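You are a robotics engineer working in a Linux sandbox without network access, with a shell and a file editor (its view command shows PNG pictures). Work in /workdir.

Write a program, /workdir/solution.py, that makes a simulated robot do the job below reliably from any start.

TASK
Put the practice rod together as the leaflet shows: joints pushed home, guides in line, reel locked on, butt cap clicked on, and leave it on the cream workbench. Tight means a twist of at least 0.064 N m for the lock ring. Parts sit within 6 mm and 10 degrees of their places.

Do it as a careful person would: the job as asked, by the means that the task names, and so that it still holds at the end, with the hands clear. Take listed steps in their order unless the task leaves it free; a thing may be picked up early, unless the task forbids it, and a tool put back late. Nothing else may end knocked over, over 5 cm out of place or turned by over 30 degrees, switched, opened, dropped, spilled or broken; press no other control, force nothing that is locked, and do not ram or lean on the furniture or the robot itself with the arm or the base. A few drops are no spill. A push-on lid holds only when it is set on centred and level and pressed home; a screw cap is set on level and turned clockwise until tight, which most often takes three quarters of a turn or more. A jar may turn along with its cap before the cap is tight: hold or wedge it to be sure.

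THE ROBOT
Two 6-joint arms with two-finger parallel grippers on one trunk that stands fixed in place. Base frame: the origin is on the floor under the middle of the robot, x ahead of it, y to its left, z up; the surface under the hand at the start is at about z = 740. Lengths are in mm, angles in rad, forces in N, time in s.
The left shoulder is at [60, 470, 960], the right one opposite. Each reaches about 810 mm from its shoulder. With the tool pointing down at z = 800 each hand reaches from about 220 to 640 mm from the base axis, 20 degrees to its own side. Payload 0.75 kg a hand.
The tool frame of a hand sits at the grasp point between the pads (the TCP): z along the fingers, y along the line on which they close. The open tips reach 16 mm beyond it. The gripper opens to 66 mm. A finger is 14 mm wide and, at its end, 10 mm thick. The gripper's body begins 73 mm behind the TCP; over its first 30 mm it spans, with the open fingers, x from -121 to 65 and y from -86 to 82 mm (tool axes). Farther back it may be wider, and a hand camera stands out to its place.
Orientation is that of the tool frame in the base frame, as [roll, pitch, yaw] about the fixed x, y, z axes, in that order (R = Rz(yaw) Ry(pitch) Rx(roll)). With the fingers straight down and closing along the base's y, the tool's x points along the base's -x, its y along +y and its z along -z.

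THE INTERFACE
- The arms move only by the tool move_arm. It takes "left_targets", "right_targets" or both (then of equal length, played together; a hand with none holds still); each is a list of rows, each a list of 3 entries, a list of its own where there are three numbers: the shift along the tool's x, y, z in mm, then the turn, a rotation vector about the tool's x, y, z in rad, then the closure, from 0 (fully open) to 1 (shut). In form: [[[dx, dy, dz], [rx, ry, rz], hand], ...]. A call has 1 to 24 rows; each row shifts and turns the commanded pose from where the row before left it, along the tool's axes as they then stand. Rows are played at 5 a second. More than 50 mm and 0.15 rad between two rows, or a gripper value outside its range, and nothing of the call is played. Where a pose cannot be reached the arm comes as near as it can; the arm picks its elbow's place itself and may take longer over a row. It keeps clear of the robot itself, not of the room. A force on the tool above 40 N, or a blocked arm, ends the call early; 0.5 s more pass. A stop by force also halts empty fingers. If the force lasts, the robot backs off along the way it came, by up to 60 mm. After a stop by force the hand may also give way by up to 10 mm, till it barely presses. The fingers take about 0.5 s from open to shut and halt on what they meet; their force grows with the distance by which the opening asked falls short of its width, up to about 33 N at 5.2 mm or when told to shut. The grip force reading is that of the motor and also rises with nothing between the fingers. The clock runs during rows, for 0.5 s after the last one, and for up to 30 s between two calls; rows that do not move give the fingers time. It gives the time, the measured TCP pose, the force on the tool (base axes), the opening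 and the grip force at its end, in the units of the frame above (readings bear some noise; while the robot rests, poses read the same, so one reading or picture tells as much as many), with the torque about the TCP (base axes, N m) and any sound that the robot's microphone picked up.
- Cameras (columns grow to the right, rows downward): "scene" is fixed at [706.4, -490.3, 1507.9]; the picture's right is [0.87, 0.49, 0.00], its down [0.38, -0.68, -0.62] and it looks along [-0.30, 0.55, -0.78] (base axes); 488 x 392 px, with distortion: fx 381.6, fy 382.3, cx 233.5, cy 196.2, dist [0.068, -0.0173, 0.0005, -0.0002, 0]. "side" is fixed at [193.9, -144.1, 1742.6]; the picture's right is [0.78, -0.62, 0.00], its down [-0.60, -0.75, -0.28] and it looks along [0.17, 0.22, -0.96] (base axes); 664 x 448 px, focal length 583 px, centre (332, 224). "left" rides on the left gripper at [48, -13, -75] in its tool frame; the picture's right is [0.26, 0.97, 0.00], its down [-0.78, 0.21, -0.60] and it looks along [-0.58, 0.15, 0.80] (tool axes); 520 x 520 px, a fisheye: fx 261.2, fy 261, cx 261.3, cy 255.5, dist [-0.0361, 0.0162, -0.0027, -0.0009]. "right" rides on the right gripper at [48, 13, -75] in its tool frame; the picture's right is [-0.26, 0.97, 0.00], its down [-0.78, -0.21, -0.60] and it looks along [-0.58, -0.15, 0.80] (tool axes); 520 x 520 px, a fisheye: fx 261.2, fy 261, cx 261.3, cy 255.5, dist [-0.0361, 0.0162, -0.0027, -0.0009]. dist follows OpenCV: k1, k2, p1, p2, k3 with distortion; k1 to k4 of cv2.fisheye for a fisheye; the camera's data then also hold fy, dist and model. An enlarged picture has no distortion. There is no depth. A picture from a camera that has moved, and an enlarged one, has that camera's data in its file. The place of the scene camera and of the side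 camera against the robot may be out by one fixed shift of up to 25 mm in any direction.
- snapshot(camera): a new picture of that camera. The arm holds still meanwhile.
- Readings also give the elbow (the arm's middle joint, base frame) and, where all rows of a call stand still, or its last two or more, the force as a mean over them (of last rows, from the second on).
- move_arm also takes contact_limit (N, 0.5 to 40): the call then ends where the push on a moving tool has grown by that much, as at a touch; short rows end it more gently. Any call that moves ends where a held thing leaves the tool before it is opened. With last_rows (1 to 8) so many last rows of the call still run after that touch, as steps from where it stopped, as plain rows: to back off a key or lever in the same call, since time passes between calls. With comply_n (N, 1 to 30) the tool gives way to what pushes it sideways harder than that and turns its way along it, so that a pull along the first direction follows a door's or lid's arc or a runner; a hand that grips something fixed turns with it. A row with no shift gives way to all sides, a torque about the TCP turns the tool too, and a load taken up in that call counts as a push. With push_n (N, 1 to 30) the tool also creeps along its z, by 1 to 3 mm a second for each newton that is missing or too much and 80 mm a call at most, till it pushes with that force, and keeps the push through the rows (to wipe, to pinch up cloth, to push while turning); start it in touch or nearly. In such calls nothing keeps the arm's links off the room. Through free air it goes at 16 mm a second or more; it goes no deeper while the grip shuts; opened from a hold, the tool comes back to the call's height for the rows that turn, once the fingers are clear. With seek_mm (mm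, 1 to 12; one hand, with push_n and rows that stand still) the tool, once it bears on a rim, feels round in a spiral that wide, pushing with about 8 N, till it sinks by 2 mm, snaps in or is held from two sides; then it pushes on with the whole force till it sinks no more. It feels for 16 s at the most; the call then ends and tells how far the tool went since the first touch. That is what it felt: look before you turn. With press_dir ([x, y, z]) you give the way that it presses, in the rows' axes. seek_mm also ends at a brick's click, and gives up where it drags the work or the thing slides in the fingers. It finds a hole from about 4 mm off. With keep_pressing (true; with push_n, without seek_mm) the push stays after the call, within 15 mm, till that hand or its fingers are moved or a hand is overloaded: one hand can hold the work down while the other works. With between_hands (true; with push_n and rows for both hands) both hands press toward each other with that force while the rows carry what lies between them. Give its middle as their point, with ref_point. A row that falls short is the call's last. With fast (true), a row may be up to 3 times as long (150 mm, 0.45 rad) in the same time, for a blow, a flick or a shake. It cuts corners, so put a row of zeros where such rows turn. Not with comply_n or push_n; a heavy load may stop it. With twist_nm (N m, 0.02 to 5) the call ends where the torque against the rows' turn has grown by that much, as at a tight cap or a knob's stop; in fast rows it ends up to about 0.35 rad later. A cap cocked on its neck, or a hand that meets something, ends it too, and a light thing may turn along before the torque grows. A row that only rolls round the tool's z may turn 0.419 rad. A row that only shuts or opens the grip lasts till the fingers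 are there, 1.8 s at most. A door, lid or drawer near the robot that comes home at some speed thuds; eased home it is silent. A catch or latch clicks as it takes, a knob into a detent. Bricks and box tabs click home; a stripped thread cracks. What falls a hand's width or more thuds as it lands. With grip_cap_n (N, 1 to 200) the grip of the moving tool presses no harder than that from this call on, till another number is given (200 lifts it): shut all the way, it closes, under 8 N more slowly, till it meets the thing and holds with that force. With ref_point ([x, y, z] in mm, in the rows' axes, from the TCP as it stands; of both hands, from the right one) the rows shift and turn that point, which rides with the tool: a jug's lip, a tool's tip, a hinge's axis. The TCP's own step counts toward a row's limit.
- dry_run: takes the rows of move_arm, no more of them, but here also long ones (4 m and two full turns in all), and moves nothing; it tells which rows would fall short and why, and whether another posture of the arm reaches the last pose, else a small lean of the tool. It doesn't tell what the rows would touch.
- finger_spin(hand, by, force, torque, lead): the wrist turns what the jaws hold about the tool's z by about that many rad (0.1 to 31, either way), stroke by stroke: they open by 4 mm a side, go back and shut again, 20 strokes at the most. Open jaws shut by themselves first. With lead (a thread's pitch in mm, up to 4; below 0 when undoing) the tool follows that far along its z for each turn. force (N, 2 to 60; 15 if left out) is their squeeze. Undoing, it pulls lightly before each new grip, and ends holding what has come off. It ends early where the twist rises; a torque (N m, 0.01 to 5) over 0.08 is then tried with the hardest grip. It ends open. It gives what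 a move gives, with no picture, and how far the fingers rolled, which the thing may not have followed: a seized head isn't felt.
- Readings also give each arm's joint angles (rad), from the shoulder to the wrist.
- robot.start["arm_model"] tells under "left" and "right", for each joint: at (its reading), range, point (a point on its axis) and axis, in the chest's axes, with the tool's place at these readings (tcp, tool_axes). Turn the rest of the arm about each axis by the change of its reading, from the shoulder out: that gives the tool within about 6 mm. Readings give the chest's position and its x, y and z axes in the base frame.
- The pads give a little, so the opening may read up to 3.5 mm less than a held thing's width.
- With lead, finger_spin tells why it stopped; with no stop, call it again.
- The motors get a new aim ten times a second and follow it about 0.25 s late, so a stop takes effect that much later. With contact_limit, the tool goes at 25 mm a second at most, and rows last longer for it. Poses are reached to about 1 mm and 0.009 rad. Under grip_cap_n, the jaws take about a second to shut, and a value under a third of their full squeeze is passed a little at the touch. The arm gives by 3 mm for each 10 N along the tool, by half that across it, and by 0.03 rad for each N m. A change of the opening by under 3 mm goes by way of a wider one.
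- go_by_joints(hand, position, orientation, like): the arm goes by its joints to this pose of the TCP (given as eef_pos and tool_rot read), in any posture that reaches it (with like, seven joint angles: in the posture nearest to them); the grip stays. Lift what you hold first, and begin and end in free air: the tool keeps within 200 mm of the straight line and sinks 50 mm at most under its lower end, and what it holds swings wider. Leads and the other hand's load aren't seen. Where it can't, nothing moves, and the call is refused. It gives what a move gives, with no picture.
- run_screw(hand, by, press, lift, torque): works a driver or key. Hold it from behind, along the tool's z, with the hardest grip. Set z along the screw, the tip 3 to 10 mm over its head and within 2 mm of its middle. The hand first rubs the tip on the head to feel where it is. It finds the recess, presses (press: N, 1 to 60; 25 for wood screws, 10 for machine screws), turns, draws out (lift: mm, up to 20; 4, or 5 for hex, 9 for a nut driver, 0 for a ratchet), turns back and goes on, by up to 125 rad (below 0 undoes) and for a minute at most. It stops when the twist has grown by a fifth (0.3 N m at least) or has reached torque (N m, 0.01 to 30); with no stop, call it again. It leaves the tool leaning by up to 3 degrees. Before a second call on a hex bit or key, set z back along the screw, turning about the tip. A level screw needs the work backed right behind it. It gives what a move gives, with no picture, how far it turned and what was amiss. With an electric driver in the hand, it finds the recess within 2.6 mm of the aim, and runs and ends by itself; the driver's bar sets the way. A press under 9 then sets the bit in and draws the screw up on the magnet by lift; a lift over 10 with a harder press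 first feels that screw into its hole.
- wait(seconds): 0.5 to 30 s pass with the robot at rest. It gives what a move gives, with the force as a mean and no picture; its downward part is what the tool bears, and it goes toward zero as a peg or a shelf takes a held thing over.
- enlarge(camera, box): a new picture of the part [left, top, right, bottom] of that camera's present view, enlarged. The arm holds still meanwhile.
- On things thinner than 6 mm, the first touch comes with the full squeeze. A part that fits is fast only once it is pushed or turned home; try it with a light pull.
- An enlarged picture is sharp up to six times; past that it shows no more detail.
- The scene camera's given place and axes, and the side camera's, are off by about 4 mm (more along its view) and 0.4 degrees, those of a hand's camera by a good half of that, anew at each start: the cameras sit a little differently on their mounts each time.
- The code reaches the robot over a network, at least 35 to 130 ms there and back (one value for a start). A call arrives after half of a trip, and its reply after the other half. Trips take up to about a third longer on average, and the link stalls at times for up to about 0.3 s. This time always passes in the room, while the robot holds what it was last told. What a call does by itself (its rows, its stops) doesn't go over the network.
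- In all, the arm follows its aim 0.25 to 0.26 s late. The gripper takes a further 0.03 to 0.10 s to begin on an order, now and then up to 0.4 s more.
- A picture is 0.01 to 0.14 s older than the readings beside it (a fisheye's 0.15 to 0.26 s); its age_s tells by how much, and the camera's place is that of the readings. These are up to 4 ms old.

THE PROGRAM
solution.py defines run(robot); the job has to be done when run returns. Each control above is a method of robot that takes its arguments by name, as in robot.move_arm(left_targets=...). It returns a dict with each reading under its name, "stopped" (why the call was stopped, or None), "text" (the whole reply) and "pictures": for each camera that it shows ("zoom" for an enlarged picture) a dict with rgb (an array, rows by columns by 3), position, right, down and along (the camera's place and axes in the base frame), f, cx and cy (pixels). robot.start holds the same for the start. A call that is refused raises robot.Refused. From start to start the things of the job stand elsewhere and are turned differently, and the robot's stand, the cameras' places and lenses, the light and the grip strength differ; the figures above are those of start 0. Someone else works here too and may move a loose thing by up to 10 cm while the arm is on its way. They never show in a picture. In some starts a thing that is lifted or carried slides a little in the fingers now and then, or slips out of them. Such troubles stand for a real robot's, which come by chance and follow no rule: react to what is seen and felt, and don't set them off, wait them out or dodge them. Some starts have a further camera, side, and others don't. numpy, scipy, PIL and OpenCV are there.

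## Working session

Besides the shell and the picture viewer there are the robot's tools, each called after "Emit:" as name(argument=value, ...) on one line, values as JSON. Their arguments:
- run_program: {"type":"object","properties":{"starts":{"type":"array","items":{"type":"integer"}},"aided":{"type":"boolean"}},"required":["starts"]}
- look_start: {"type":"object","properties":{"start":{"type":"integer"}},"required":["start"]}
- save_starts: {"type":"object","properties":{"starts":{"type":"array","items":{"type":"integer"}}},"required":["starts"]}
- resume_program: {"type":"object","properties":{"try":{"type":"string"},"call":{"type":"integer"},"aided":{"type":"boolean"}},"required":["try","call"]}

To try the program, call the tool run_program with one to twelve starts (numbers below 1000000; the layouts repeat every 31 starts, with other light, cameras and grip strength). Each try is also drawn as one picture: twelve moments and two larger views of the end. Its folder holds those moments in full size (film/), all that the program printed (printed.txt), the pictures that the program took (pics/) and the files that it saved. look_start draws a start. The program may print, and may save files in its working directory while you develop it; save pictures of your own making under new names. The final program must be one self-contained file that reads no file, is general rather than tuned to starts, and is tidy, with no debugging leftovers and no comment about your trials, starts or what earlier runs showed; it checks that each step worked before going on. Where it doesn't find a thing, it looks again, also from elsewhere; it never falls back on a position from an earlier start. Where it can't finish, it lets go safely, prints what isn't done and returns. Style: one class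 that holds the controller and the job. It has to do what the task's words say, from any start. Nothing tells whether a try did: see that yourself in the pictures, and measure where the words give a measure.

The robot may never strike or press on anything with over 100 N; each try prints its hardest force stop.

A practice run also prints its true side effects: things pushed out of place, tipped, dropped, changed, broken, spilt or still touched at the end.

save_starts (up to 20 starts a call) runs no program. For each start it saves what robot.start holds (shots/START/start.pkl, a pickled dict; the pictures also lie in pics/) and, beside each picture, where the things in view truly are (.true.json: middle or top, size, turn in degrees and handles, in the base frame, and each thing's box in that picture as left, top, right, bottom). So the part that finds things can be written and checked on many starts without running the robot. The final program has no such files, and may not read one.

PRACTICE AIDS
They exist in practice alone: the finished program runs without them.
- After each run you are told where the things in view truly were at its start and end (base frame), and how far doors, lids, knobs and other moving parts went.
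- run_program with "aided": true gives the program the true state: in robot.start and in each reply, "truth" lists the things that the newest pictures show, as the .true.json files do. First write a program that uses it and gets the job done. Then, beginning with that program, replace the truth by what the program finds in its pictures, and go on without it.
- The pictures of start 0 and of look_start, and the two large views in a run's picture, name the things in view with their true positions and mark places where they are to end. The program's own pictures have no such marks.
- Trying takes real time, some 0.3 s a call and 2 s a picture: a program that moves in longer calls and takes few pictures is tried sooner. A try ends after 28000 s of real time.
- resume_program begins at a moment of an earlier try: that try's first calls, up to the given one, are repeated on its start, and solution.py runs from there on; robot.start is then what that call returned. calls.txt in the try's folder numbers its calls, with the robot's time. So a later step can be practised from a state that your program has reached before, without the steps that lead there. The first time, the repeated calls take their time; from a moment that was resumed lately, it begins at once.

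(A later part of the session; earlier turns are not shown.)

```bash
cd /workdir; cat src/a_geom.py src/b_parts.py src/c_vis.py
```

```text
"""Puts the practice rod together with two arms, guided by the hand cameras."""
from types import SimpleNamespace as Bag

import cv2
import numpy as np
from scipy.optimize import least_squares
from scipy.spatial import ConvexHull
from scipy.spatial.distance import cdist
from scipy.spatial.transform import Rotation

X, Y, Z = np.eye(3)
DEG = np.pi / 180


# ---------------------------------------------------------------- geometry

def rot(v):
    return Rotation.from_rotvec(v).as_matrix()


def turn(axis, a):
    c, s, R = np.cos(a), np.sin(a), np.eye(3)
    i, k = (axis + 1) % 3, (axis + 2) % 3
    R[i, i], R[i, k], R[k, i], R[k, k] = c, -s, s, c
    return R


def rotvec(R):
    return Rotation.from_matrix(R).as_rotvec()


def norm(v):
    return np.linalg.norm(v, axis=-1)


def unit(v):
    v = np.asarray(v, float)
    return v / (norm(v)[..., None] + 1e-12)


def pose(R=np.eye(3), p=(0, 0, 0)):
    T = np.eye(4)
    T[:3, :3], T[:3, 3] = R, p
    return T


def shift(*p):
    return pose(p=np.ravel(p))


def spin(v, about=(0, 0, 0)):
    """The turn by rotation vector v about a point."""
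    R = rot(v)
    return pose(R, about - R @ about)


def inv(T):
    return pose(T[:3, :3].T, -T[:3, :3].T @ T[:3, 3])


def at(T, P):
    return np.asarray(P, float) @ T[:3, :3].T + T[:3, 3]


def axes_xz(x, z):
    """Axes with x as given and z as near to the given z as can be."""
    y = unit(np.cross(z, x))
    return np.column_stack([unit(x), y, np.cross(unit(x), y)])


def heading(a):
    return np.array([np.cos(a), np.sin(a), 0.0])


def wrap(a):
    return (a + np.pi) % (2 * np.pi) - np.pi


# --------------------------------------------------------------- the parts

# Ranges of log(R/G), log(B/G) and log(brightest channel).
COLOURS = {
    'red': ((0.85, 9), (-0.45, 0.6), (4.4, 9)),
    'yellow': ((-0.05, 0.38), (-9, -0.85), (4.3, 9)),
    'green': ((-9, -0.2), (-9, -0.2), (3.6, 9)),
    'blue': ((-9, -0.1), (0.33, 9), (3.8, 9)),
    'white': ((-0.1, 0.25), (-0.42, 0.1), (4.8, 9)),
    'brown': ((0.42, 1.0), (-0.62, 0.0), (3.3, 5.15)),
    'grey': ((-0.05, 0.3), (-0.4, 0.1), (3.7, 4.95)),
    'cork': ((0.2, 0.45), (-0.7, -0.33), (4.6, 9)),
    'teal': ((-9, -0.08), (-0.1, 0.33), (3.0, 9)),
    'black': ((-0.3, 0.45), (-0.5, 0.3), (0, 4.45)),
}


def lathe(parts, rims=(), T=np.eye(4)):
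    """A solid turned about x, from parts (s0, s1, r0, r1, colour) and rims (s, r) that show as lines."""
    return Bag(kind='lathe', parts=parts, rims=rims, T=T,
               s=np.ravel([p[:2] for p in parts]), r=np.ravel([p[2:4] for p in parts]))


def wire(points, gauge):
    return Bag(kind='wire', points=np.array(points, float), gauge=gauge)


def hull(corners, colour=None):
    corners = np.array(corners, float)
    h = ConvexHull(corners)
    edges = [(*corners[np.intersect1d(h.simplices[i], h.simplices[j])], h.equations[[i, j]])
             for i in range(len(h.simplices)) for j in h.neighbors[i]
             if i < j and h.equations[i, :3] @ h.equations[j, :3] < 0.9999]
    return Bag(kind='hull', planes=h.equations, edges=edges, corners=corners, colour=colour)


def box(xs, ys, zs, colour=None):
    return hull([(x, y, z) for x in xs for y in ys for z in zs], colour)


def placed(shape, T):
    """A copy of a shape, moved by T."""
    return [lathe(s.parts, s.rims, T @ s.T) if s.kind == 'lathe' else
            wire(at(T, s.points), s.gauge) if s.kind == 'wire' else hull(at(T, s.corners), s.colour) for s in shape]


def fingers(width):
    """Both fingers in the tool's frame."""
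    corners = [(5.4, -0.2, 16.4), (5, 2.6, 16.4), (32, 6.6, -56), (32, 7, -90), (32, 52, -90), (32, 50, -56), (24, 42, -42)]
    return [hull([(3.3 + k * x, side * (width / 2 + y), z) for x, y, z in corners for k in (-1, 1)], 'black')
            for side in (-1, 1)]


def finger_outline(width):
    """The fingers' edges that stand out against the room in the hand camera's picture."""
    corners = np.array([(-22.8, 5.6, -45), (-1.84, 0, 16.2), (8.44, 0, 16.2), (7.97, 2.4, 16.2), (13.5, 12.7, -10)])
    line = np.vstack([np.linspace(a, b, n, endpoint=False) for a, b, n in zip(corners, corners[1:], (20, 8, 1, 12))])
    return [wire((line + Y * width / 2) * [1, side, 1], 0) for side in (-1, 1)]


# A rod part's frame: origin at its thin end, x toward the butt, z toward the guides.
# Radii of spigot, blank (thin and thick end) and ferrule; places and height of the guides.
SECTIONS = {
    'red': Bag(spigot=1.0, blank=(1.3, 2.0), ferrule=3.65, guides=(60, 126), height=7.0),
    'yellow': Bag(spigot=1.85, blank=(1.9, 2.7), ferrule=4.2, guides=(60, 126), height=8.3),
    'green': Bag(spigot=2.4, blank=(2.5, 3.3), ferrule=4.7, guides=(100,), height=9.6),
    'blue': Bag(spigot=2.9, blank=(3.0, 3.75), ferrule=5.2, guides=(100,), height=13.5),
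    'white': Bag(spigot=3.45, blank=(3.5, 4.2), ferrule=5.8, guides=(100,), height=15.0),
}
SPIGOT, LENGTH, BUTT, DOT = 24.0, 200.0, 277.0, 1.22
PITCH = LENGTH - SPIGOT


def blank_radius(name, s):
    if name == 'butt':
        return 3.8 + 0.01 * (s - SPIGOT)
    k = SECTIONS[name]
    return float(np.interp(s, (SPIGOT, 150, 176.5), (*k.blank, k.ferrule)))


def section(name):
    k = SECTIONS[name]
    start = 13 if name == 'red' else SPIGOT
    parts = [(0, 1.3, k.spigot - 0.8, k.spigot, None), (1.3, start, k.spigot, k.spigot, None if name == 'red' else 'grey')]
    rims = [(0, k.spigot - 0.8), (start, k.spigot), (176.5, k.ferrule), (LENGTH, k.ferrule)]
    cuts = [start, *[g + d for g in k.guides for d in (-18.7, -7.5, 7.5, 17.5)], 150, 176.5]
    for i, (a, b) in enumerate(zip(cuts, cuts[1:])):
        wrapped = i % 2 and b < 150
        parts.append((a, b, *[blank_radius(name, s) + 0.2 * wrapped for s in (a, b)], name if wrapped else 'brown'))
    parts.append((176.5, LENGTH, k.ferrule, k.ferrule, name))
    shape, a = [lathe(parts, rims)], np.linspace(-np.pi, np.pi, 17)
    for g in k.guides:
        snake = k.height < 10
        r = (k.height - (0 if snake else 2.3)) / 2
        z = blank_radius(name, g) + k.height - r + r * np.cos(a)
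        shape.append(wire(np.column_stack([g + snake * 2.1 * a, HAND * r * np.sin(a), z]), 0.3 if snake else 0.7))
    return shape


def butt():
    cork = [(56, 7.4), (65, 8.9), (90, 11.1), (110, 12.2), (130, 12.4), (155, 11.7), (166, 11.8), (180, 12.7)]
    parts = [(0, 1.5, 2.9, 3.78, None), (1.5, 24, 3.78, 3.78, 'grey'), (24, 52, 3.8, 4.1, 'brown'), (52, 56, 5.45, 5.45, None),
             *[(a, b, ra, rb, 'cork') for (a, ra), (b, rb) in zip(cork, cork[1:])],
             (180, 185, 10.2, 10.2, None), (185, 246, 8, 8, 'brown'), (246, 266, 7.9, 7.9, None), (266, 276, 5.9, 5.9, None),
             (276, 277, 5.9, 4.7, None)]
    rims = [(0, 2.9), (24, 3.8), (52, 4.1), (56, 7.4), (180, 12.7), (185, 10.2), (246, 8), (266, 7.9), (277, 4.7)]
    return [lathe(parts, rims), box((180.4, 185), (-8.1, 8.1), (8.1, 11.9)), box((185.3, 189.1), (-8.3, 8.3), (4.3, 12))]


def reel():
    """Origin in the middle of the foot's sole, x along the foot, y toward the handle, z toward the spool."""
    drum = lathe([(-17, -11.6, 19.9, 19.9, None), (-11, 13, 30.35, 30.35, None), (13, 13.8, 27, 27, None), (13.8, 18.9, 30, 30, 'teal')],
                 [(-17, 19.9), (-11.05, 23.1), (-11, 30.35), (13, 30.35), (13.8, 30), (18.9, 30), (18.95, 24), (21.9, 6.1)],
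                 pose(axes_xz(Y, Z), HUB))
    foot = [(i * x, k * 5.8, z) for x, z in ((TOE, 0), (TOE, 1), (20, 2.6), (6.4, 3.8)) for i in (-1, 1) for k in (-1, 1)]
    return [drum, hull(foot, 'teal'), box((-6.4, 6.4), (-4.7, 4.7), (3.8, 12.9), 'teal')]


# Ring and cap have their origin in the mouth, with x toward the top.
HAND = 1
HUB, TOE = 42.7 * Z, 31.2
SEATED = shift(217.1, 0, 8.2)
SHAPES = {**{name: section(name) for name in SECTIONS}, 'butt': butt(), 'reel': reel(),
          'ring': [lathe([(0, 16, 14.2, 14.2, None)], [(0, 14.2), (4.7, 14.2), (16, 14.1), (16.05, 9.6)])],
          'cap': [lathe([(0, 9, 11, 13.5, 'black'), (9, 16, 13.5, 13.5, 'black'), (16, 20, 13.5, 11, 'black')], [(0, 11), (20, 11)])]}
ORDER = (*SECTIONS, 'butt')


# ------------------------------------------------------------------ vision

def project(view, P):
    """Pixels of points P (any leading shape) given in the frame that view.T stands in."""
    C = (P - view.T[:3, 3]) @ view.T[:3, :3]
    x, y, z, k = C[..., 0], C[..., 1], C[..., 2], view.dist
    if view.model == 'fisheye':
        r = np.hypot(x, y) + 1e-9
        t = np.minimum(np.arctan2(r, z), 1.5)
        t2 = t * t
        s = t * (1 + t2 * (k[0] + t2 * (k[1] + t2 * (k[2] + t2 * k[3])))) / r
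    else:
        s = 1 / np.maximum(z, 1.0)
        if k is not None:
            r2 = np.minimum((x * x + y * y) * s * s, 2.0)
            s = s * (1 + r2 * (k[0] + r2 * k[1]))
    return np.stack([x * s, y * s], -1) * view.f + view.c


def sight_lines(view, uv):
    """Directions in which the pixels uv look."""
    x = (np.asarray(uv, float) - view.c) / view.f
    d, k = norm(x)[..., None] + 1e-9, view.dist
    t = d.copy()
    for _ in range(6 if k is not None else 0):
        t = d / (1 + k[0] * t ** 2 + k[1] * t ** 4)
    if view.model != 'fisheye':
        t = np.arctan(t)
    return np.concatenate([x / d * np.sin(t), np.cos(t)], -1) @ view.T[:3, :3].T


def make_view(pic, T=None):
    if T is None:
        u, _, vt = np.linalg.svd(np.column_stack([pic['right'], pic['down'], pic['along']]))
        T = pose(u @ vt, pic['position'])
    return Bag(rgb=np.asarray(pic['rgb'], np.float32), T=T, model=pic.get('model'), dist=pic.get('dist'),
               f=np.array([pic['f'], pic.get('fy', pic['f'])]), c=np.array([pic['cx'], pic['cy']]), maps={})


def in_view(view, uv, margin=3):
    h, w = view.rgb.shape[:2]
    ok = (uv.min(-1) > margin) & (uv[..., 0] < w - 1 - margin) & (uv[..., 1] < h - 1 - margin)
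    return ok & (norm(uv - view.c) < 272 - margin) if view.model == 'fisheye' else ok


def sample(image, uv):
    uv = np.asarray(uv, np.float32)
    flat = uv.reshape(-1, uv.shape[-2], 2)
    return cv2.remap(image, flat, None, cv2.INTER_LINEAR).reshape(uv.shape[:-1] + image.shape[2:])


def layer(view, name, blur=0):
    """How much each pixel has a colour; under 'edge', the edges' strength and doubled direction."""
    if (name, blur) not in view.maps:
        if blur:
            out = cv2.GaussianBlur(layer(view, name), (0, 0), blur)
        elif name == 'edge':
            image = cv2.GaussianBlur(np.sqrt(view.rgb + 6), (0, 0), 0.7)
            gx, gy = (cv2.Sobel(image, -1, *d, scale=1 / 8) for d in ((1, 0), (0, 1)))
            xx, yy, xy = (gx * gx).sum(2), (gy * gy).sum(2), (gx * gy).sum(2)
            size = np.sqrt(xx + yy) + 1e-6
            out = np.dstack([xx - yy, 2 * xy]) / (size * (size + 0.6))[..., None]
        else:
            R, G, B = np.moveaxis(cv2.GaussianBlur(view.rgb, (0, 0), 0.6) + 6, 2, 0)
            out = np.ones_like(R)
            features = np.log(R / G), np.log(B / G), np.log(np.maximum(np.maximum(R, G), B))
            for value, (low, high), soft in zip(features, COLOURS[name], (0.1, 0.12, 0.25)):
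                out *= np.clip(np.minimum(value - low, high - value) / soft + 0.5, 0, 1)
        view.maps[name, blur] = out.astype(np.float32)
    return view.maps[name, blur]


def hides(solid, eye, P):
    """Whether a solid stands between the eye and each of the points P."""
    if solid.kind == 'wire':
        return np.zeros(len(P), bool)
    way = unit(eye - P)
    if solid.kind == 'hull':
        height = P @ solid.planes[:, :3].T + solid.planes[:, 3] + 0.05
        rate = way @ solid.planes[:, :3].T + 1e-9
        enter = np.where(rate < 0, -height / rate, 0).max(1)
        return np.maximum(enter, 0) < np.where(rate > 0, -height / rate, norm(eye - P)[:, None]).min(1)
    Q = at(inv(solid.T), P[:, None] + way[:, None] * np.geomspace(0.6, 80, 24)[:, None])
    return (np.hypot(Q[..., 1], Q[..., 2]) < np.interp(Q[..., 0], solid.s, solid.r, 0, 0) - 0.1).any(1)


def solid_marks(solid, eye, step):
    """Rows of (point, direction, weight) on a solid's edges, and of (point, colour) on its skin."""
    edges, skin = [], []

    def along(a, b):
        n = max(1, int(round(norm(b - a) / step)))
        return a + np.outer((np.arange(n) + 0.5) / n, b - a)

    if solid.kind == 'wire':
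        P, D = (solid.points[1:] + solid.points[:-1]) / 2, np.diff(solid.points, axis=0)
        return [(P + side * solid.gauge * unit(np.cross(D, eye - P)), D, 0.5) for side in (-1, 1)], []
    if solid.kind == 'hull':
        for a, b, planes in solid.edges:
            facing = (planes[:, :3] @ eye + planes[:, 3] > 0).sum()
            if facing:
                edges.append((along(a, b), b - a, 1.0 if facing == 1 else 0.3))
                skin.append((along(a, b) + 1.5 * unit(solid.corners.mean(0) - (a + b) / 2) + 2 * unit(eye - a), solid.colour))
        return edges, skin
    e = at(inv(solid.T), eye)
    out, facing = np.hypot(e[1], e[2]) + 1e-6, np.arctan2(e[2], e[1])

    def round_(s, r, a):
        return at(solid.T, np.stack(np.broadcast_arrays(s, r * np.cos(a), r * np.sin(a)), -1))

    def circle(s, r):
        a = np.linspace(0, 2 * np.pi, max(10, int(6.3 * r / step)), endpoint=False) + facing
        return round_(s, r, a), round_(s, r, a + 0.01) - round_(s, r, a - 0.01)

    before = None
    for s0, s1, r0, r1, colour in solid.parts:
        touch = np.arccos(np.clip((r0 + (r1 - r0) / (s1 - s0) * (e[0] - s0)) / out, -1, 1))
        for side in (-1, 1):
            if 0 < touch < np.pi:
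                a, b = (round_(s, r, facing + side * touch) for s, r in ((s0, r0), (s1, r1)))
                edges.append((along(a, b), b - a, 1.0))
                skin.append((along(*(round_(s, r + 0.2, facing + side * 0.5) for s, r in ((s0, r0), (s1, r1)))), colour))
            if before and before[:2] == (s0, r0) and abs(touch - before[2]) * r0 > 2 * step:
                a = facing + side * np.linspace(touch, before[2], int(abs(touch - before[2]) * r0 / step))
                edges.append((round_(s0, r0, a), round_(s0, r0, a + 0.01) - round_(s0, r0, a - 0.01), 1.0))
                inside = round_(s0, 0.85 * r0, a)
                skin.append((inside + 2 * r0 * unit(eye - inside), colour))
        before = s1, r1, touch
    for s, r in solid.rims:
        edges.append((*circle(s, r), 1.0))
    return edges, skin


def marks(view, shape, T, screens, step):
    """The edge and skin points of a shape at pose T that the view can see, in the shape's frame."""
    eye = at(inv(T), view.T[:3, 3])
    edges, skin = [], []
    for solid in shape:
        e, k = solid_marks(solid, eye, step)
        edges += [np.column_stack([P, unit(D) * np.ones_like(P), np.full(len(P), w)]) for P, D, w in e]
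        skin += [np.column_stack([P, np.full(len(P), list(COLOURS).index(c))]) for P, c in k if c]

    def visible(rows):
        P = rows[:, :3]
        seen = in_view(view, project(view, at(T, P)))
        for place, solids in ((T, shape), *screens):
            M = inv(place) @ T
            for solid in solids:
                seen &= ~hides(solid, at(M, eye), at(M, P))
        return rows[seen]

    edges = visible(np.vstack(edges))
    ends = project(view, at(T, [edges[:, :3], edges[:, :3] + step * edges[:, 3:6]]))
    edges[:, 6] *= np.clip(norm(ends[1] - ends[0]) / 3.5, 0.05, 1)
    return edges, visible(np.vstack(skin + [np.zeros((0, 4))]))


def edge_normals(view, edges, T):
    P = at(T, edges[:, :3])
    uv = project(view, P)
    t = unit(project(view, P + 0.1 * edges[:, 3:6] @ T[:3, :3].T) - uv)
    return uv, np.column_stack([-t[:, 1], t[:, 0]])


def likeness(view, edges, skin, T, poses, blur):
    """For each of many poses near T: how well the edges, and how well the colours, are met."""
    def pixels(rows):
        return project(view, rows[:, :3] @ poses[:, :3, :3].transpose(0, 2, 1) + poses[:, None, :3, 3])

    if not len(edges):
        return np.zeros((2, len(poses)))
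    n = edge_normals(view, edges, T)[1]
    doubled = np.column_stack([n[:, 0] ** 2 - n[:, 1] ** 2, 2 * n[:, 0] * n[:, 1]]) * edges[:, 6:]
    lines = (sample(layer(view, 'edge', blur), pixels(edges)) * doubled).sum((1, 2)) / edges[:, 6].sum()
    colour, total = np.zeros(len(poses)), 1e-9
    for k in np.unique(skin[:, 3]):
        rows = skin[skin[:, 3] == k]
        weight = np.sqrt(len(rows))
        colour += weight * sample(layer(view, list(COLOURS)[int(k)], blur), pixels(rows)).mean(1)
        total += weight
    return np.array([lines, colour / total])


def edge_offsets(view, uv, n, reach):
    """How far along n the nearest strong edge lies from each pixel, and how sure that is."""
    d = np.linspace(-1.5 * reach, 1.5 * reach, 25)
    line = uv[:, None] + n[:, None] * d[:, None]
    t = n[:, None, ::-1] * [1, -1]
    slope = sum(sample(view.rgb, line + k * t + 0.7 * n[:, None]) - sample(view.rgb, line + k * t - 0.7 * n[:, None])
                for k in (-1, 0, 1))
    size = norm(slope) / 3
    peak = np.zeros_like(size, bool)
    peak[:, 1:-1] = (size[:, 1:-1] >= size[:, :-2]) & (size[:, 1:-1] > size[:, 2:])
    worth = peak * size / (size + 20) * np.exp(-0.5 * (d / reach) ** 2)
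    i = np.clip(worth.argmax(1), 1, len(d) - 2)
    a, b, c = (size[np.arange(len(i)), i + k] for k in (-1, 0, 1))
    fine = np.clip((a - c) / (2 * np.minimum(a - 2 * b + c, -1e-6)), -1, 1)
    return d[i] + fine * (d[1] - d[0]), peak.any(1) * np.clip((b - 6) / 14, 0, 1)


def nudger(frame, spread):
    """Makes motions from rows of six numbers, in units of `spread`: mm along, then degrees about, a frame's axes."""
    spread = np.array(spread, float) * [1, 1, 1, DEG, DEG, DEG]

    def motions(z):
        M = np.tile(np.eye(4), (len(z), 1, 1))
        M[:, :3, :3], M[:, :3, 3] = rot(z[:, 3:] * spread[3:]), z[:, :3] * spread[:3]
        return frame @ M @ inv(frame)

    return motions


def hunt(sightings, step):
    """A random search on blurred colours and edges.

    A sighting holds a view, a shape, its poses as a function of the numbers sought, and what may screen it.
    """
    z, root, dice = np.zeros(6), np.eye(6), np.random.default_rng(0)
    for turn in range(12):
        trials = np.vstack([z, z + dice.standard_normal((800 if turn < 2 else 250, 6)) @ root.T])
        score = -0.002 * (trials ** 2).sum(1)
        if turn % 3 == 0:
            seen = [marks(view, shape, poses(z[None])[0], screens, 2 * step) for view, shape, poses, screens in sightings]
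        for (view, _, poses, _), (edges, skin) in zip(sightings, seen):
            if len(edges):
                M = poses(trials)
                P = edges[::4, :3] @ M[:60, :3, :3].transpose(0, 2, 1) + M[:60, None, :3, 3]
                blur = int(2 ** np.clip(np.round(np.log2(0.3 * np.sqrt(project(view, P).var(0).mean()) + 1e-3)), 0, 4))
                lines, colour = likeness(view, edges, skin, M[0], M, blur)
                score += (np.sqrt(blur) * lines + colour) / len(sightings)
        best = trials[np.argsort(-score)[:20]]
        z = best.mean(0)
        root = np.linalg.cholesky(0.8 * np.cov(best.T) + 0.2 * root @ root.T + 1e-9 * np.eye(6))
    return z


def polish(sightings, z, step, slacks=(1.2, 1.0, 0.8, 0.6, 0.5, 0.4, 0.4)):
    """Least squares on the edges. Gives the numbers found and, for each sighting, how well it is met."""
    for turn, slack in enumerate(slacks):
        H, g, results = np.eye(len(z)), -z, []
        nearby = [poses(z + np.vstack([0 * z, 1e-3 * H])) for _, _, poses, _ in sightings]
        if turn % 3 == 0:
            seen = [marks(view, shape, M[0], screens, step) for (view, shape, _, screens), M in zip(sightings, nearby)]
        for (view, *_), M, (edges, skin) in zip(sightings, nearby, seen):
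            results.append(Bag(T=M[0], edges=0.0, colour=0.0, count=edges[:, 6].sum()))
            if not len(edges):
                continue
            uv, n = edge_normals(view, edges, M[0])
            scale = view.f[0] / norm(at(M[0], edges[:, :3]) - view.T[:3, 3]).mean()
            reach = slack * max(2.5, scale)
            d, sure = edge_offsets(view, uv, n, reach)
            J = ((project(view, edges[:, :3] @ M[1:, :3, :3].transpose(0, 2, 1) + M[1:, None, :3, 3]) - uv) * n).sum(2).T
            w = edges[:, 6] * sure / (1 + (d / (0.5 * reach)) ** 2) / max(0.7, 0.25 * scale) ** 2
            H, g = H + 1e6 * J.T @ (J * w[:, None]), g + 1e3 * J.T @ (w * d)
            results[-1].edges = (edges[:, 6] * sure * (abs(d) < 1.2 * reach)).sum() / results[-1].count
            if turn == len(slacks) - 1:
                results[-1].colour = likeness(view, edges, skin, M[0], M[:1], 1)[1, 0]
        z = z + np.linalg.solve(H, g)
    return z, results


def fit(view, shape, T, frame, spread, screens=(), step=2.0):
    """Moves a shape from pose T, which is in doubt by `spread` in `frame`, till it lies on its image."""
    motions = nudger(frame, spread)
    sightings = [(view, shape, lambda z: motions(z) @ T, screens)]
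    return polish(sightings, hunt(sightings, step), step)[1][0]


def find_dot(view, name, T, s, slide):
    """The slide and the roll that bring the dot at s of a rod part at T onto the dot in the picture, or None."""
    cuts = (25, 33, 43) if s < 100 else (166, 176.5, 190)
    blank = [lathe([(a, b, blank_radius(name, a), blank_radius(name, b), None) for a, b in zip(cuts, cuts[1:])])]
    aside = nudger(T @ shift(s, 0, 0), (0.01, 0.5, 0.5, 0.01, 0.5, 0.5))
    T = polish([(view, blank, lambda z: aside(z) @ T, ())], np.zeros(6), 0.5, (0.6, 0.4, 0.3, 0.25))[1][0].T
    eye, r, a = at(inv(T), view.T[:3, 3]), blank_radius(name, s), np.linspace(0, 2 * np.pi, 25)
    rolls = [roll for roll in np.arange(-30, 31, 2) * DEG if np.cos(roll - np.arctan2(-eye[1], eye[2])) > 0.3]
    if not rolls:
        return None
    trials = np.array([T @ shift(s + d, 0, 0) @ pose(turn(0, roll)) for roll in rolls for d in np.arange(-slide, slide, 0.4)])
    rim = np.column_stack([DOT * np.cos(a), DOT * np.sin(a), np.full(len(a), r + 0.08)])
    P = np.vstack([rim[:-1:2] * [0.7, 0.7, 1], [(x, y, r) for x in (-1.6 * DOT, 1.6 * DOT) for y in (-0.5, 0, 0.5)]])
    uv = project(view, P @ trials[:, :3, :3].transpose(0, 2, 1) + trials[:, None, :3, 3])
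    light = np.log(sample(view.rgb, uv)[..., 1] + 8)
    contrast = np.sort(light[:, :12])[:, :3].mean(1) - np.maximum(light[:, 12:15].mean(1), light[:, 15:].mean(1))
    contrast *= in_view(view, uv).all(1)
    M = trials[contrast.argmax()]
    around = nudger(M, (0.5, 0.01, 0.01, 8, 0.01, 0.01))
    found = polish([(view, [wire(rim, 0)], lambda z: around(z) @ M, ())], np.zeros(6), 1, (0.5, 0.4, 0.3, 0.25))[1][0]
    log('   dot', contrast.max(), found.edges, rotvec((inv(T) @ found.T)[:3, :3])[0] / DEG, (inv(T) @ found.T)[0, 3])
    d = gap(shift(s, 0, 0), inv(T) @ found.T)
    return d[[0, 3]] if contrast.max() > 0.2 and found.edges > 0.45 else None
```

```bash
cd /workdir; cat src/d_arm.py src/e_ctrl.py
```

```text
# ---------------------------------------------------------------- the arms

HANDS = ('left', 'right')
OTHER = {'left': 'right', 'right': 'left'}
SIDE = {'left': 1, 'right': -1}
SHOULDER = {h: np.array([60, 470 * SIDE[h], 960.0]) for h in HANDS}
SENSE = {h: np.array([-SIDE[h], 1, 1, -SIDE[h], 1, -SIDE[h]]) for h in HANDS}
UPPER, FORE, WRIST, KINK = 305.85, 300.0, 199.75, 0.19595
LIMITS = np.array([(-3.05, 3.05), (-1.81, 1.22), (0.04, 3.10), (-3.05, 3.05), (-1.83, 2.19), (-3.05, 3.05)])
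WEIGHT = np.array([3, 3, 2.5, 1, 1, 0.6])
PAD = np.array([3.3, 0, 5.0])


def links(hand, q):
    """Elbow, wrist and tool pose at the joint angles q."""
    base = turn(2, q[0])
    elbow = SHOULDER[hand] + UPPER * (base @ turn(1, q[1] + KINK))[:, 2]
    fore = base @ turn(1, q[1] + q[2] - np.pi / 2)
    wrist = elbow + FORE * fore[:, 0]
    R = fore @ turn(0, q[3]) @ turn(1, q[4]) @ turn(0, q[5]) @ turn(1, np.pi / 2)
    return elbow, wrist, pose(R, wrist + WRIST * R[:, 2])


def forward(hand, q):
    return links(hand, q)[2]


def leeway(q):
    """How far each joint is from its limits, and the wrist from lying straight."""
    return np.r_[np.minimum(q - LIMITS[:, 0], LIMITS[:, 1] - q), abs(q[4]) - 0.2]


def posture(hand, T, margin=0.0, bend=1):
    """The joint angles that put the tool at T, the wrist bent down (1) or up (-1); None if there are none."""
    w = T[:3, 3] - WRIST * T[:3, 2] - SHOULDER[hand]
    d = norm(w)
    if not 60 < d < UPPER + FORE - 2 - 100 * margin:
        return None
    q0 = np.arctan2(w[1], w[0])
    q1 = np.arccos(w[2] / d) - np.arccos((UPPER ** 2 + d * d - FORE ** 2) / (2 * UPPER * d)) - KINK
    q2 = np.pi + KINK - np.arccos((UPPER ** 2 + FORE ** 2 - d * d) / (2 * UPPER * FORE))
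    M = (turn(2, q0) @ turn(1, q1 + q2 - np.pi / 2)).T @ T[:3, :3]
    q3, q4 = np.arctan2(bend * M[1, 2], -bend * M[2, 2]), bend * np.arccos(np.clip(M[0, 2], -1, 1))
    N = (turn(0, q3) @ turn(1, q4)).T @ M
    q = np.array([q0, q1, q2, q3, q4, np.arctan2(N[1, 0], -N[2, 0])])
    return q if leeway(q).min() > margin else None


def gap(A, B):
    """Shift and turn that lead from pose A to pose B, in the outer frame's axes."""
    return np.r_[B[:3, 3] - A[:3, 3], rotvec(B[:3, :3] @ A[:3, :3].T)]


def between(A, B, t):
    d = t * gap(A, B)
    return pose(rot(d[3:]) @ A[:3, :3], A[:3, 3] + d[:3])


def grasp(part, s, way, facing, tilt=0.0, pad=PAD):
    """The tool pose that holds a rod part at s, reaching in along `way`.

    The hand's camera lies toward the butt (facing 1) or toward the tip (-1); the fingers
    lean that way by `tilt`.
    """
    R = axes_xz(facing * part[:3, 0], way) @ turn(1, tilt)
    return pose(R, at(part, s * X) - R @ pad)


def grip_roll(H):
    """From which side a hand holds a rod part: 0 with the guides turned away from it."""
    return np.arctan2(-H[2, 1], H[2, 2])


FINGER_BALLS = np.array([(3, side * y, z, r) for side in (-1, 1)
                         for y, z, r in ((2, 10, 7), (6, -3, 12), (12, -22, 18), (24, -48, 26))], float)
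HAND_BALLS = np.array([(0, y, -88, 34 - abs(y) / 8) for y in (-62, -31, 0, 31, 62)] + [
    (50, -13, -80, 18), (-92, 0, -96, 33), (-50, 0, -105, 24), (0, 0, -125, 42), (0, 0, -162, 48)])
ALONG_ARM = np.linspace(0, 1, 7)[:, None]


def at4(T, B):
    """Balls (x, y, z, radius), moved by T."""
    B = np.reshape(B, (-1, 4))
    return np.column_stack([at(T, B[:, :3]), B[:, 3]])


def hand_balls(hand, width):
    """Balls that cover the fingers (the first eight) and the rest of a hand, in the tool's frame."""
    return np.vstack([FINGER_BALLS + np.sign(FINGER_BALLS) * [0, width / 2, 0, 0], HAND_BALLS * [1, SIDE[hand], 1, 1]])


def balls(hand, q, width, load=()):
    """Balls that cover a hand, its arm, and what it holds."""
    elbow, wrist, T = links(hand, q)
    arm = np.vstack([np.r_[a, ra] + ALONG_ARM * np.r_[b - a, rb - ra]
                     for a, b, ra, rb in ((wrist, elbow, 48, 42), (elbow, SHOULDER[hand], 55, 60))])
    return at4(T, hand_balls(hand, width)), arm, at4(T, load)


def apart(a, b):
    """The least distance between two sets of balls."""
    if not len(a) or not len(b):
        return 1e3
    return (cdist(a[:, :3], b[:, :3]) - a[:, 3:] - b[:, 3]).min()


def room_clearance(B, back):
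    """How far balls stay from the things on the bench, the robot's deck, the leaflet and the next benches."""
    x, y, z, r = B.T
    deck = np.hypot(np.maximum(x - 195, 0), np.maximum(z - 832, 0))
    leaflet = np.maximum((back - x + 0.45 * (z - 740)) * 0.91, z - 1010)
    beside = np.maximum(620 - abs(y), z - 1020)
    return (np.min([z - 780, deck, leaflet, beside, 850 - x], 0) - r).min()


BULK = {**{name: np.array([(s, 0, 0, 9) for s in np.linspace(0, LENGTH, 11)]) for name in SECTIONS},
        'butt': np.array([(s, 0, 0, 12) for s in np.linspace(0, BUTT, 16)]),
        'reel': np.array([(0, 3, 43, 34), (-22, 0, 2, 10), (22, 0, 2, 10), (0, 22, 43, 22)], float),
        'ring': np.array([(8, 0, 0, 16.0)]), 'cap': np.array([(10, 0, 0, 15.0)])}


MOUNT = {'left': pose(rot([-0.5441, -0.4184, 1.2642]), [48, -13, -75.3]),
         'right': pose(rot([-0.4489, -0.582, 1.7593]), [48, 13, -75.3])}
DOWN = axes_xz(-X, -Z)
PARK = {h: pose(DOWN, [300, 380 * SIDE[h], 1020]) for h in HANDS}


class Setback(Exception):
    """A step did not work; it may be tried again."""


class RodBuilder:
    """The controller of both arms, and the job."""

    def __init__(self, robot):
        self.robot = robot
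        self.joints, self.width = {}, {}
        self.note(robot.start)
        self.aim, self.plan = dict(self.joints), dict(self.joints)
        self.offset = {h: np.zeros(6) for h in HANDS}
        self.lag = {h: np.array([[-3, -24, -9, -3, -3, -3], [3, 10, 6, 3, 3, 3]]) * 1e-3 for h in HANDS}
        self.trend = {h: np.zeros(6) for h in HANDS}
        self.closure = {h: 0.0 for h in HANDS}
        self.mount = dict(MOUNT)
        self.lens = robot.start['pictures']
        self.back = 590.0
        self.held = {h: None for h in HANDS}
        self.place = {}
        self.rod, self.fitted = ['red'], {}
        self.skew = np.eye(4)
        self.twist = 0.0

    # ------------------------------------------------------------- moving

    def note(self, reply):
        self.reply = reply
        for h in HANDS:
            self.joints[h] = np.delete(reply[h + '_joint angles'], 2) * SENSE[h]
            self.width[h] = reply[h + '_width']

    def angles(self, hand):
        return self.joints[hand] + self.offset[hand]

    def tool(self, hand):
        return forward(hand, self.angles(hand))

    def planned(self, hand):
        return forward(hand, self.plan[hand])

    def reach(self, hand, T, bend=None):
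        q = posture(hand, T, 0, bend or np.sign(self.plan[hand][4]))
        if q is None:
            raise Setback(f'the {hand} hand cannot reach {T[:3, 3].round()}')
        return q

    def path(self, hand, goal):
        """Joint angles on the way to given joint angles, or on the straight way to a pose."""
        if goal.ndim == 1:
            return np.linspace(self.plan[hand], goal, 25)
        way = [self.reach(hand, between(self.planned(hand), goal, t)) for t in np.linspace(0, 1, 25)[1:]]
        return np.array([self.plan[hand], *way])

    def rows(self, hand, way):
        """Rows that lead through the joint angles, each joint aimed ahead by what its friction holds it back."""
        rows, (low, high) = [], self.lag[hand]
        for q in way:
            self.trend[hand] = np.clip(self.trend[hand] + (q - self.plan[hand]) / 0.0015, -1, 1)
            aim = q - self.offset[hand] + (high + low + self.trend[hand] * (high - low)) / 2
            d = gap(forward(hand, self.aim[hand]), forward(hand, aim))
            aim = self.aim[hand] + (aim - self.aim[hand]) / max(1, norm(d[:3]) / 47, norm(d[3:]) / 0.143)
            step = inv(forward(hand, self.aim[hand])) @ forward(hand, aim)
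            rows.append([step[:3, 3].tolist(), rotvec(step[:3, :3]).tolist(), self.closure[hand]])
            self.aim[hand], self.plan[hand] = aim, q
        return rows

    def play(self, ways, rest=1, **options):
        """Leads the hands through joint angles, one set a row. Gives the reason of a stop, if any."""
        count = len(next(iter(ways.values()))) + rest
        ways = {h: np.vstack([way] + [way[-1]] * rest) for h, way in ways.items()}
        before = dict(self.joints)
        for i in range(0, count, 24):
            rows = {h + '_targets': self.rows(h, way[i:i + 24]) for h, way in ways.items()}
            self.note(self.robot.move_arm(**rows, **options))
            watch(self)
            if self.reply['stopped'] or 'out of reach' in self.reply['text']:
                for h in ways:
                    self.aim[h], self.plan[h] = self.joints[h], self.angles(h)
                log('STOP', self.reply['stopped'] or 'fell short')
                return self.reply['stopped'] or 'fell short'
        for h in ways if not options else ():
            for k in np.flatnonzero((abs(self.joints[h] - before[h]) > 0.08) & (abs(self.trend[h]) == 1)):
                side = int(self.trend[h][k] > 0)
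                self.lag[h][side, k] += 0.3 * np.clip(self.aim[h][k] - self.joints[h][k] - self.lag[h][side, k], -0.01, 0.01)

    def move(self, goals, step=22, swing=0.1, rest=1, **options):
        """Moves one or both hands; a row covers about `step` mm and `swing` rad at most."""
        ways = {h: self.path(h, goal) for h, goal in goals.items()}
        count = 2
        for h, way in ways.items():
            poses = [forward(h, q) for q in way]
            d = np.array([gap(a, b) for a, b in zip(poses, poses[1:])])
            count = max(count, 24 * norm(d[:, :3]).max() / step, 24 * norm(d[:, 3:]).max() / swing,
                        24 * abs(np.diff(way, axis=0)).max() / 0.2)
        pace = np.ones(int(np.ceil(count))) if count < 6 else np.r_[0.3, 0.7, np.ones(int(count) - 1), 0.7, 0.3]
        t = 24 * np.cumsum(pace) / pace.sum()
        return self.play({h: np.column_stack([np.interp(t, range(25), c) for c in way.T]) for h, way in ways.items()},
                         rest, **options)

    def relax(self, *hands):
        """Takes the push out of the arms, where they stand."""
        for h in hands:
            self.plan[h], self.trend[h] = self.angles(h), np.zeros(6)
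        self.play({h: [self.plan[h]] for h in hands})

    def grip(self, hand, width, rows=3, **options):
        """Opens or shuts the fingers while the arm stands."""
        self.closure[hand] = float(np.clip(1 - width / 66, 0, 1))
        self.play({hand: [self.plan[hand]]}, rows - 1, **options)

    # ----------------------------------------------------------- planning

    def load(self, hand):
        """Balls that cover what a hand holds, in the tool's frame."""
        part = self.held[hand]
        if not part:
            return ()
        if part.name not in self.rod:
            return at4(part.H, BULK[part.name])
        k = self.rod.index(part.name)
        B = [at4(shift(PITCH * (i - k), 0, 0), BULK[name]) for i, name in enumerate(self.rod)]
        return at4(part.H, np.vstack(B + [at4(T, BULK[name]) for name, T in self.fitted.items()]))

    def clearance(self, hand, way):
        """For each of these joint angles: the room to the other arm, and to everything else."""
        other = OTHER[hand]
        still = np.vstack(balls(other, self.angles(other), self.width[other], self.load(other)))
        width, carried, room = max(self.width[hand], 66 * (1 - self.closure[hand])), self.load(hand), []
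        for q in way:
            body, arm, load = balls(hand, q, width, carried)
            moving = np.vstack([body, arm[:-3], load])
            room.append((apart(moving, still), min(apart(load, arm), room_clearance(moving, self.back))))
        return np.array(room)

    def route(self, hand, end):
        """Joint angles by which an arm gets through free air to `end`, or None."""
        start = self.plan[hand]
        ends = self.clearance(hand, (start, end))
        if ends[1, 0] < 0:
            return None

        def free(stops):
            way = np.vstack([np.linspace(a, b, int(norm((b - a) * WEIGHT) / 0.1) + 6) for a, b in zip(stops, stops[1:])])
            need = np.minimum(*[c - 3 + 25 * norm((way - q) * WEIGHT)[:, None] for c, q in zip(ends, (start, end))])
            return all((self.clearance(hand, way[k::6]) >= np.minimum(20, need[k::6])).all() for k in (3, 0, 5, 1, 4, 2))

        dice, routes = np.random.default_rng(2), [[start, end]]
        for k in range(600):
            shares = ([0.5], [0.1], [0.9], [0.15, 0.85])[k % 4]
            common = dice.standard_normal(6) * dice.uniform(0.3, 2) / WEIGHT
            vias = [start + t * (end - start) + common + dice.standard_normal(6) * 0.2 / WEIGHT for t in shares]
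            vias = np.clip(vias, LIMITS[:, 0] + 0.1, LIMITS[:, 1] - 0.1)
            vias[:, 4] = np.maximum(abs(vias[:, 4]), 0.4) * np.sign(np.where(np.array(shares) < 0.5, start[4], end[4]))
            routes.append([start, *vias, end])
        routes.sort(key=lambda stops: norm(np.diff(stops, axis=0) * WEIGHT).sum())
        return next(filter(free, routes), None)

    def make_way(self, hand, needed):
        """Shifts a hand aside, by as little as frees the room that the balls `needed` take."""
        ways = unit([(x, y * SIDE[hand], z) for x in (0, -1) for y in (1, 0) for z in (0, 1)][:-2] + [Z - X])
        for d in [far * way for far in (50, 100, 160, 230, 320) for way in ways]:
            q = posture(hand, shift(d) @ self.planned(hand), 0.08, np.sign(self.plan[hand][4]))
            if (q is not None and apart(np.vstack(balls(hand, q, self.width[hand], self.load(hand))), needed) > 40
                    and self.clearance(hand, [q]).min() > 15):
                return self.travel(hand, q, False)
        self.travel(hand, self.reach(hand, PARK[hand], 1), False)

    def travel(self, hand, goal, yielding=True):
        """Takes a hand through free air to a pose or to joint angles; the other arm makes way if it has to."""
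        end = goal if goal.ndim == 1 else self.reach(hand, goal)
        if yielding and self.clearance(hand, [end])[0, 0] < 30:
            log('making way for', hand)
            self.make_way(OTHER[hand], np.vstack(balls(hand, end, 66, self.load(hand))))
        route = self.route(hand, end)
        if route is None and yielding:
            log('making way (park) for', hand)
            self.make_way(OTHER[hand], np.vstack([np.vstack(balls(hand, q, 66, self.load(hand)))
                                                  for q in np.linspace(self.plan[hand], end, 8)]))
            route = self.route(hand, end)
        if route is None:
            raise Setback(f'there is no free way for the {hand} hand {self.clearance(hand, (self.plan[hand], end))}')
        log('travel', hand, len(route), self.clearance(hand, [route[0], end]).ravel().round())
        for a, b in zip(route, route[1:]):
            if a[4] * b[4] < 0:
                before, after = (a + (b - a) * np.clip((abs(a[4]) + d) / abs(b[4] - a[4]), 0, 1) for d in (-0.35, 0.35))
                self.swing(hand, before)
                self.bend_wrist(hand, after)
            self.swing(hand, b)

    def swing(self, hand, q):
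        if self.move({hand: q}, step=30, swing=0.08 if len(self.load(hand)) > 15 else 0.12):
            raise Setback(f'the {hand} hand was stopped on its way')

    def bend_wrist(self, hand, q):
        """Takes the wrist through its straight posture, which rows of poses cannot do."""
        aim = q - self.offset[hand]
        T = forward(hand, aim)
        self.note(self.robot.go_by_joints(hand=hand, position=T[:3, 3].tolist(), like=np.insert(aim * SENSE[hand], 2, 0).tolist(),
                                          orientation=Rotation.from_matrix(T[:3, :3]).as_euler('xyz').tolist()))
        self.aim[hand], self.plan[hand] = aim, q
        log('bent', hand, (self.angles(hand) - q) * 1e3, self.reply['stopped'])
        if abs(self.angles(hand) - q).max() > 0.15:
            self.aim[hand], self.plan[hand] = self.joints[hand], self.angles(hand)
            raise Setback(f'the {hand} wrist did not come round')

    def stage(self, scene, centre, toward, bend):
        """Finds where in the air two hands best work together.

        `scene(u)` gives each hand's poses in the rod's frame, and a cost, for a free number u. The point
        `centre` of the rod comes near the middle of the bench, and its butt end points about along `toward`.
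        """
        loads = {h: self.load(h) for h in HANDS}

        def rod_pose(z):
            R = axes_xz(toward, -X) @ rot([0, 0.2 * z[3], 0.2 * z[4]]) @ turn(0, z[5] * 2)
            return pose(R, [410, 0, 980] + z[:3] * [50, 70, 60]) @ shift(-centre, 0, 0)

        def cost(z):
            W, (poses, total) = rod_pose(z), scene(z[6])
            ways = {h: [posture(h, W @ T, 0.06, bend[h]) for T in poses[h]] for h in poses}
            if any(q is None for way in ways.values() for q in way) or max(np.ptp(w, axis=0).max() for w in ways.values()) > 1.5:
                return 1e6 + z @ z
            for h, way in ways.items():
                edge = np.min([leeway(q) for q in way], 0) - [0, 0, 0.3, 0, -0.15, 0, 0.1]
                total += 60 * (np.maximum(0.35 - edge, 0) ** 2).sum()
                total += max(0.2, len(loads[h]) / 60) * norm((way[0] - self.plan[h]) * WEIGHT)
            for k in (0, -1):
                (body_a, arm_a, load_a), (body_b, arm_b, load_b) = (balls(h, ways[h][k], 20, loads[h]) for h in poses)
                bodies = np.vstack([body_a, body_b, load_a, load_b])
                room = [room_clearance(np.vstack([bodies, arm_a[:-3], arm_b[:-3]]), self.back), apart(arm_a, arm_b),
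                        apart(arm_a[1:], np.vstack([body_b, load_a, load_b])),
                        apart(arm_b[1:], np.vstack([body_a, load_a, load_b]))]
                total += (np.maximum(40 - np.array(room), 0) ** 2).sum() / 150
            return total + 0.25 * z[:5] @ z[:5]

        dice = np.random.default_rng(3)
        tried = [(cost(z), z) for z in dice.standard_normal((500, 7))]
        for size in (0.4, 0.3, 0.2, 0.12, 0.08):
            tried = sorted(tried, key=lambda t: t[0])[:5]
            tried += [(cost(z), z) for _, near in tried for z in near + size * dice.standard_normal((14, 7))]
        best, z = min(tried, key=lambda t: t[0])
        log('stage', best, z, *[posture(h, rod_pose(z) @ p[0], 0, bend[h]) for h, p in scene(z[6])[0].items()])
        if best > 60:
            raise Setback('there is no room for both hands')
        return rod_pose(z), z[6]

    # ------------------------------------------------------------- seeing

    def eye(self, hand):
        return self.tool(hand) @ self.mount[hand]

    def look(self, hand, points=None):
        """A picture from a hand's camera: the whole of it, or the part about some points."""
        if points is not None:
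            uv = project(make_view(self.lens[hand], self.eye(hand)), np.array(points))
            half = max(44, np.ptp(uv, axis=0).max() / 2 + 12)
            if half < 130:
                u, v = np.clip((uv.min(0) + uv.max(0)) / 2, half, 520 - half)
                box = [float(x) for x in (u - half, v - half, u + half, v + half)]
                return make_view(self.robot.enlarge(camera=hand, box=box)['pictures']['zoom'], self.eye(hand))
        return make_view(self.robot.snapshot(camera=hand)['pictures'][hand], self.eye(hand))

    def screens(self):
        return [(self.tool(h), fingers(self.width[h])) for h in HANDS]

    def find_mount(self, hand):
        """Learns how the camera sits on the hand from where it sees the fingers."""
        view = self.look(hand)
        view.T = MOUNT[hand]
        seen = fit(view, finger_outline(self.width[hand]), np.eye(4), shift(view.T[:3, 3]), (2.8, 2.2, 3.2, 0.2, 0.2, 0.2))
        self.mount[hand] = inv(seen.T) @ MOUNT[hand]
        return seen.edges > 0.75

    def sight_poses(self, hand, target, count):
        """Postures that show a target and together tell the most about the joints' zero errors."""
        dice, choices, screen = np.random.default_rng(1), [], fingers(40)
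        while len(choices) < 80:
            R = turn(1, dice.uniform(-1.5, 0.4)) @ turn(0, dice.uniform(-0.5, 0.5)) @ DOWN @ turn(2, dice.uniform(-2, 2))
            T = pose(R, dice.uniform((260, -170, 900), (480, 170, 1040)) + Y * max(0, SIDE[hand]) * 160)
            view, q = Bag(**{**vars(make_view({**self.lens[hand], 'rgb': 0})), 'T': T @ self.mount[hand]}), posture(hand, T, 0.15)
            if (q is not None and abs(q[3]) < 2.2 and unit(view.T[:3, 3] - target)[2] > 0.45
                    and norm(project(view, target) - view.c) < 160 and self.clearance(hand, [q]).min() > 25
                    and not any(hides(f, self.mount[hand][:3, 3], at(inv(T), [target]))[0] for f in screen)):
                choices.append(q)
        known, chosen = np.eye(6) * 1e-2, []
        gains = [np.column_stack([gap(forward(hand, q), forward(hand, q + d)) * [1, 1, 1, 200, 200, 200]
                                  for d in np.eye(6) * 1e-3]) for q in choices]
        for _ in range(count):
            i = max(range(len(choices)), key=lambda i: np.linalg.slogdet(known + gains[i].T @ gains[i])[1])
            known += gains[i].T @ gains[i]
            gains.pop(i)
            chosen.append(choices.pop(i))
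        return sorted(chosen, key=lambda q: q[5])

    def find_offsets(self, shape, T, views=6):
        """Learns the joints' zero errors by looking at one standing thing from many postures."""
        seen = []
        corners = [(x, y, 0) for x in (-110, 110) for y in (-85, 85)]
        for hand in HANDS:
            for q in self.sight_poses(hand, T[:3, 3], views):
                self.travel(hand, q)
                view = self.look(hand, at(T, corners))
                found = fit(view, shape, T, view.T, (8, 8, 8, 3, 3, 3), self.screens(), step=4)
                found = fit(view, shape, found.T, found.T, (4, 4, 4, 3, 3, 3), self.screens(), step=4)
                log('cal', hand, q, found.edges, found.colour, gap(T, found.T) * S6, view=view, shape=shape, T=found.T)
                if found.edges > 0.5:
                    seen.append((hand, self.joints[hand], inv(self.tool(hand)) @ found.T))
            self.travel(hand, self.reach(hand, PARK[hand], 1))
        dump('cal', (seen, T))

        def misfit(x):
            place = pose(turn(2, x[14]) @ T[:3, :3], T[:3, 3] + [x[12], x[13], 0])
            errors = [gap(forward(h, q + x[6 * HANDS.index(h):][:6]), place @ inv(M)) / [1.5, 1.5, 1.5, .007, .007, .007]
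                      for h, q, M in seen]
            return np.concatenate(errors + [x[:12] / np.tile([0.015, 0.015, 0.015, 0.04, 0.04, 0.04], 2)])

        best = least_squares(misfit, np.zeros(15), loss='soft_l1', f_scale=2, x_scale='jac')
        log('offsets', best.x[:12] / DEG, best.x[12:] / [1, 1, DEG], 'rms', best.fun[:-12].std())
        self.offset = {'left': best.x[:6], 'right': best.x[6:12]}
        self.plan = {h: self.plan[h] + self.offset[h] for h in HANDS}
        return pose(turn(2, best.x[14]) @ T[:3, :3], T[:3, 3] + [*best.x[12:14], 0])
```

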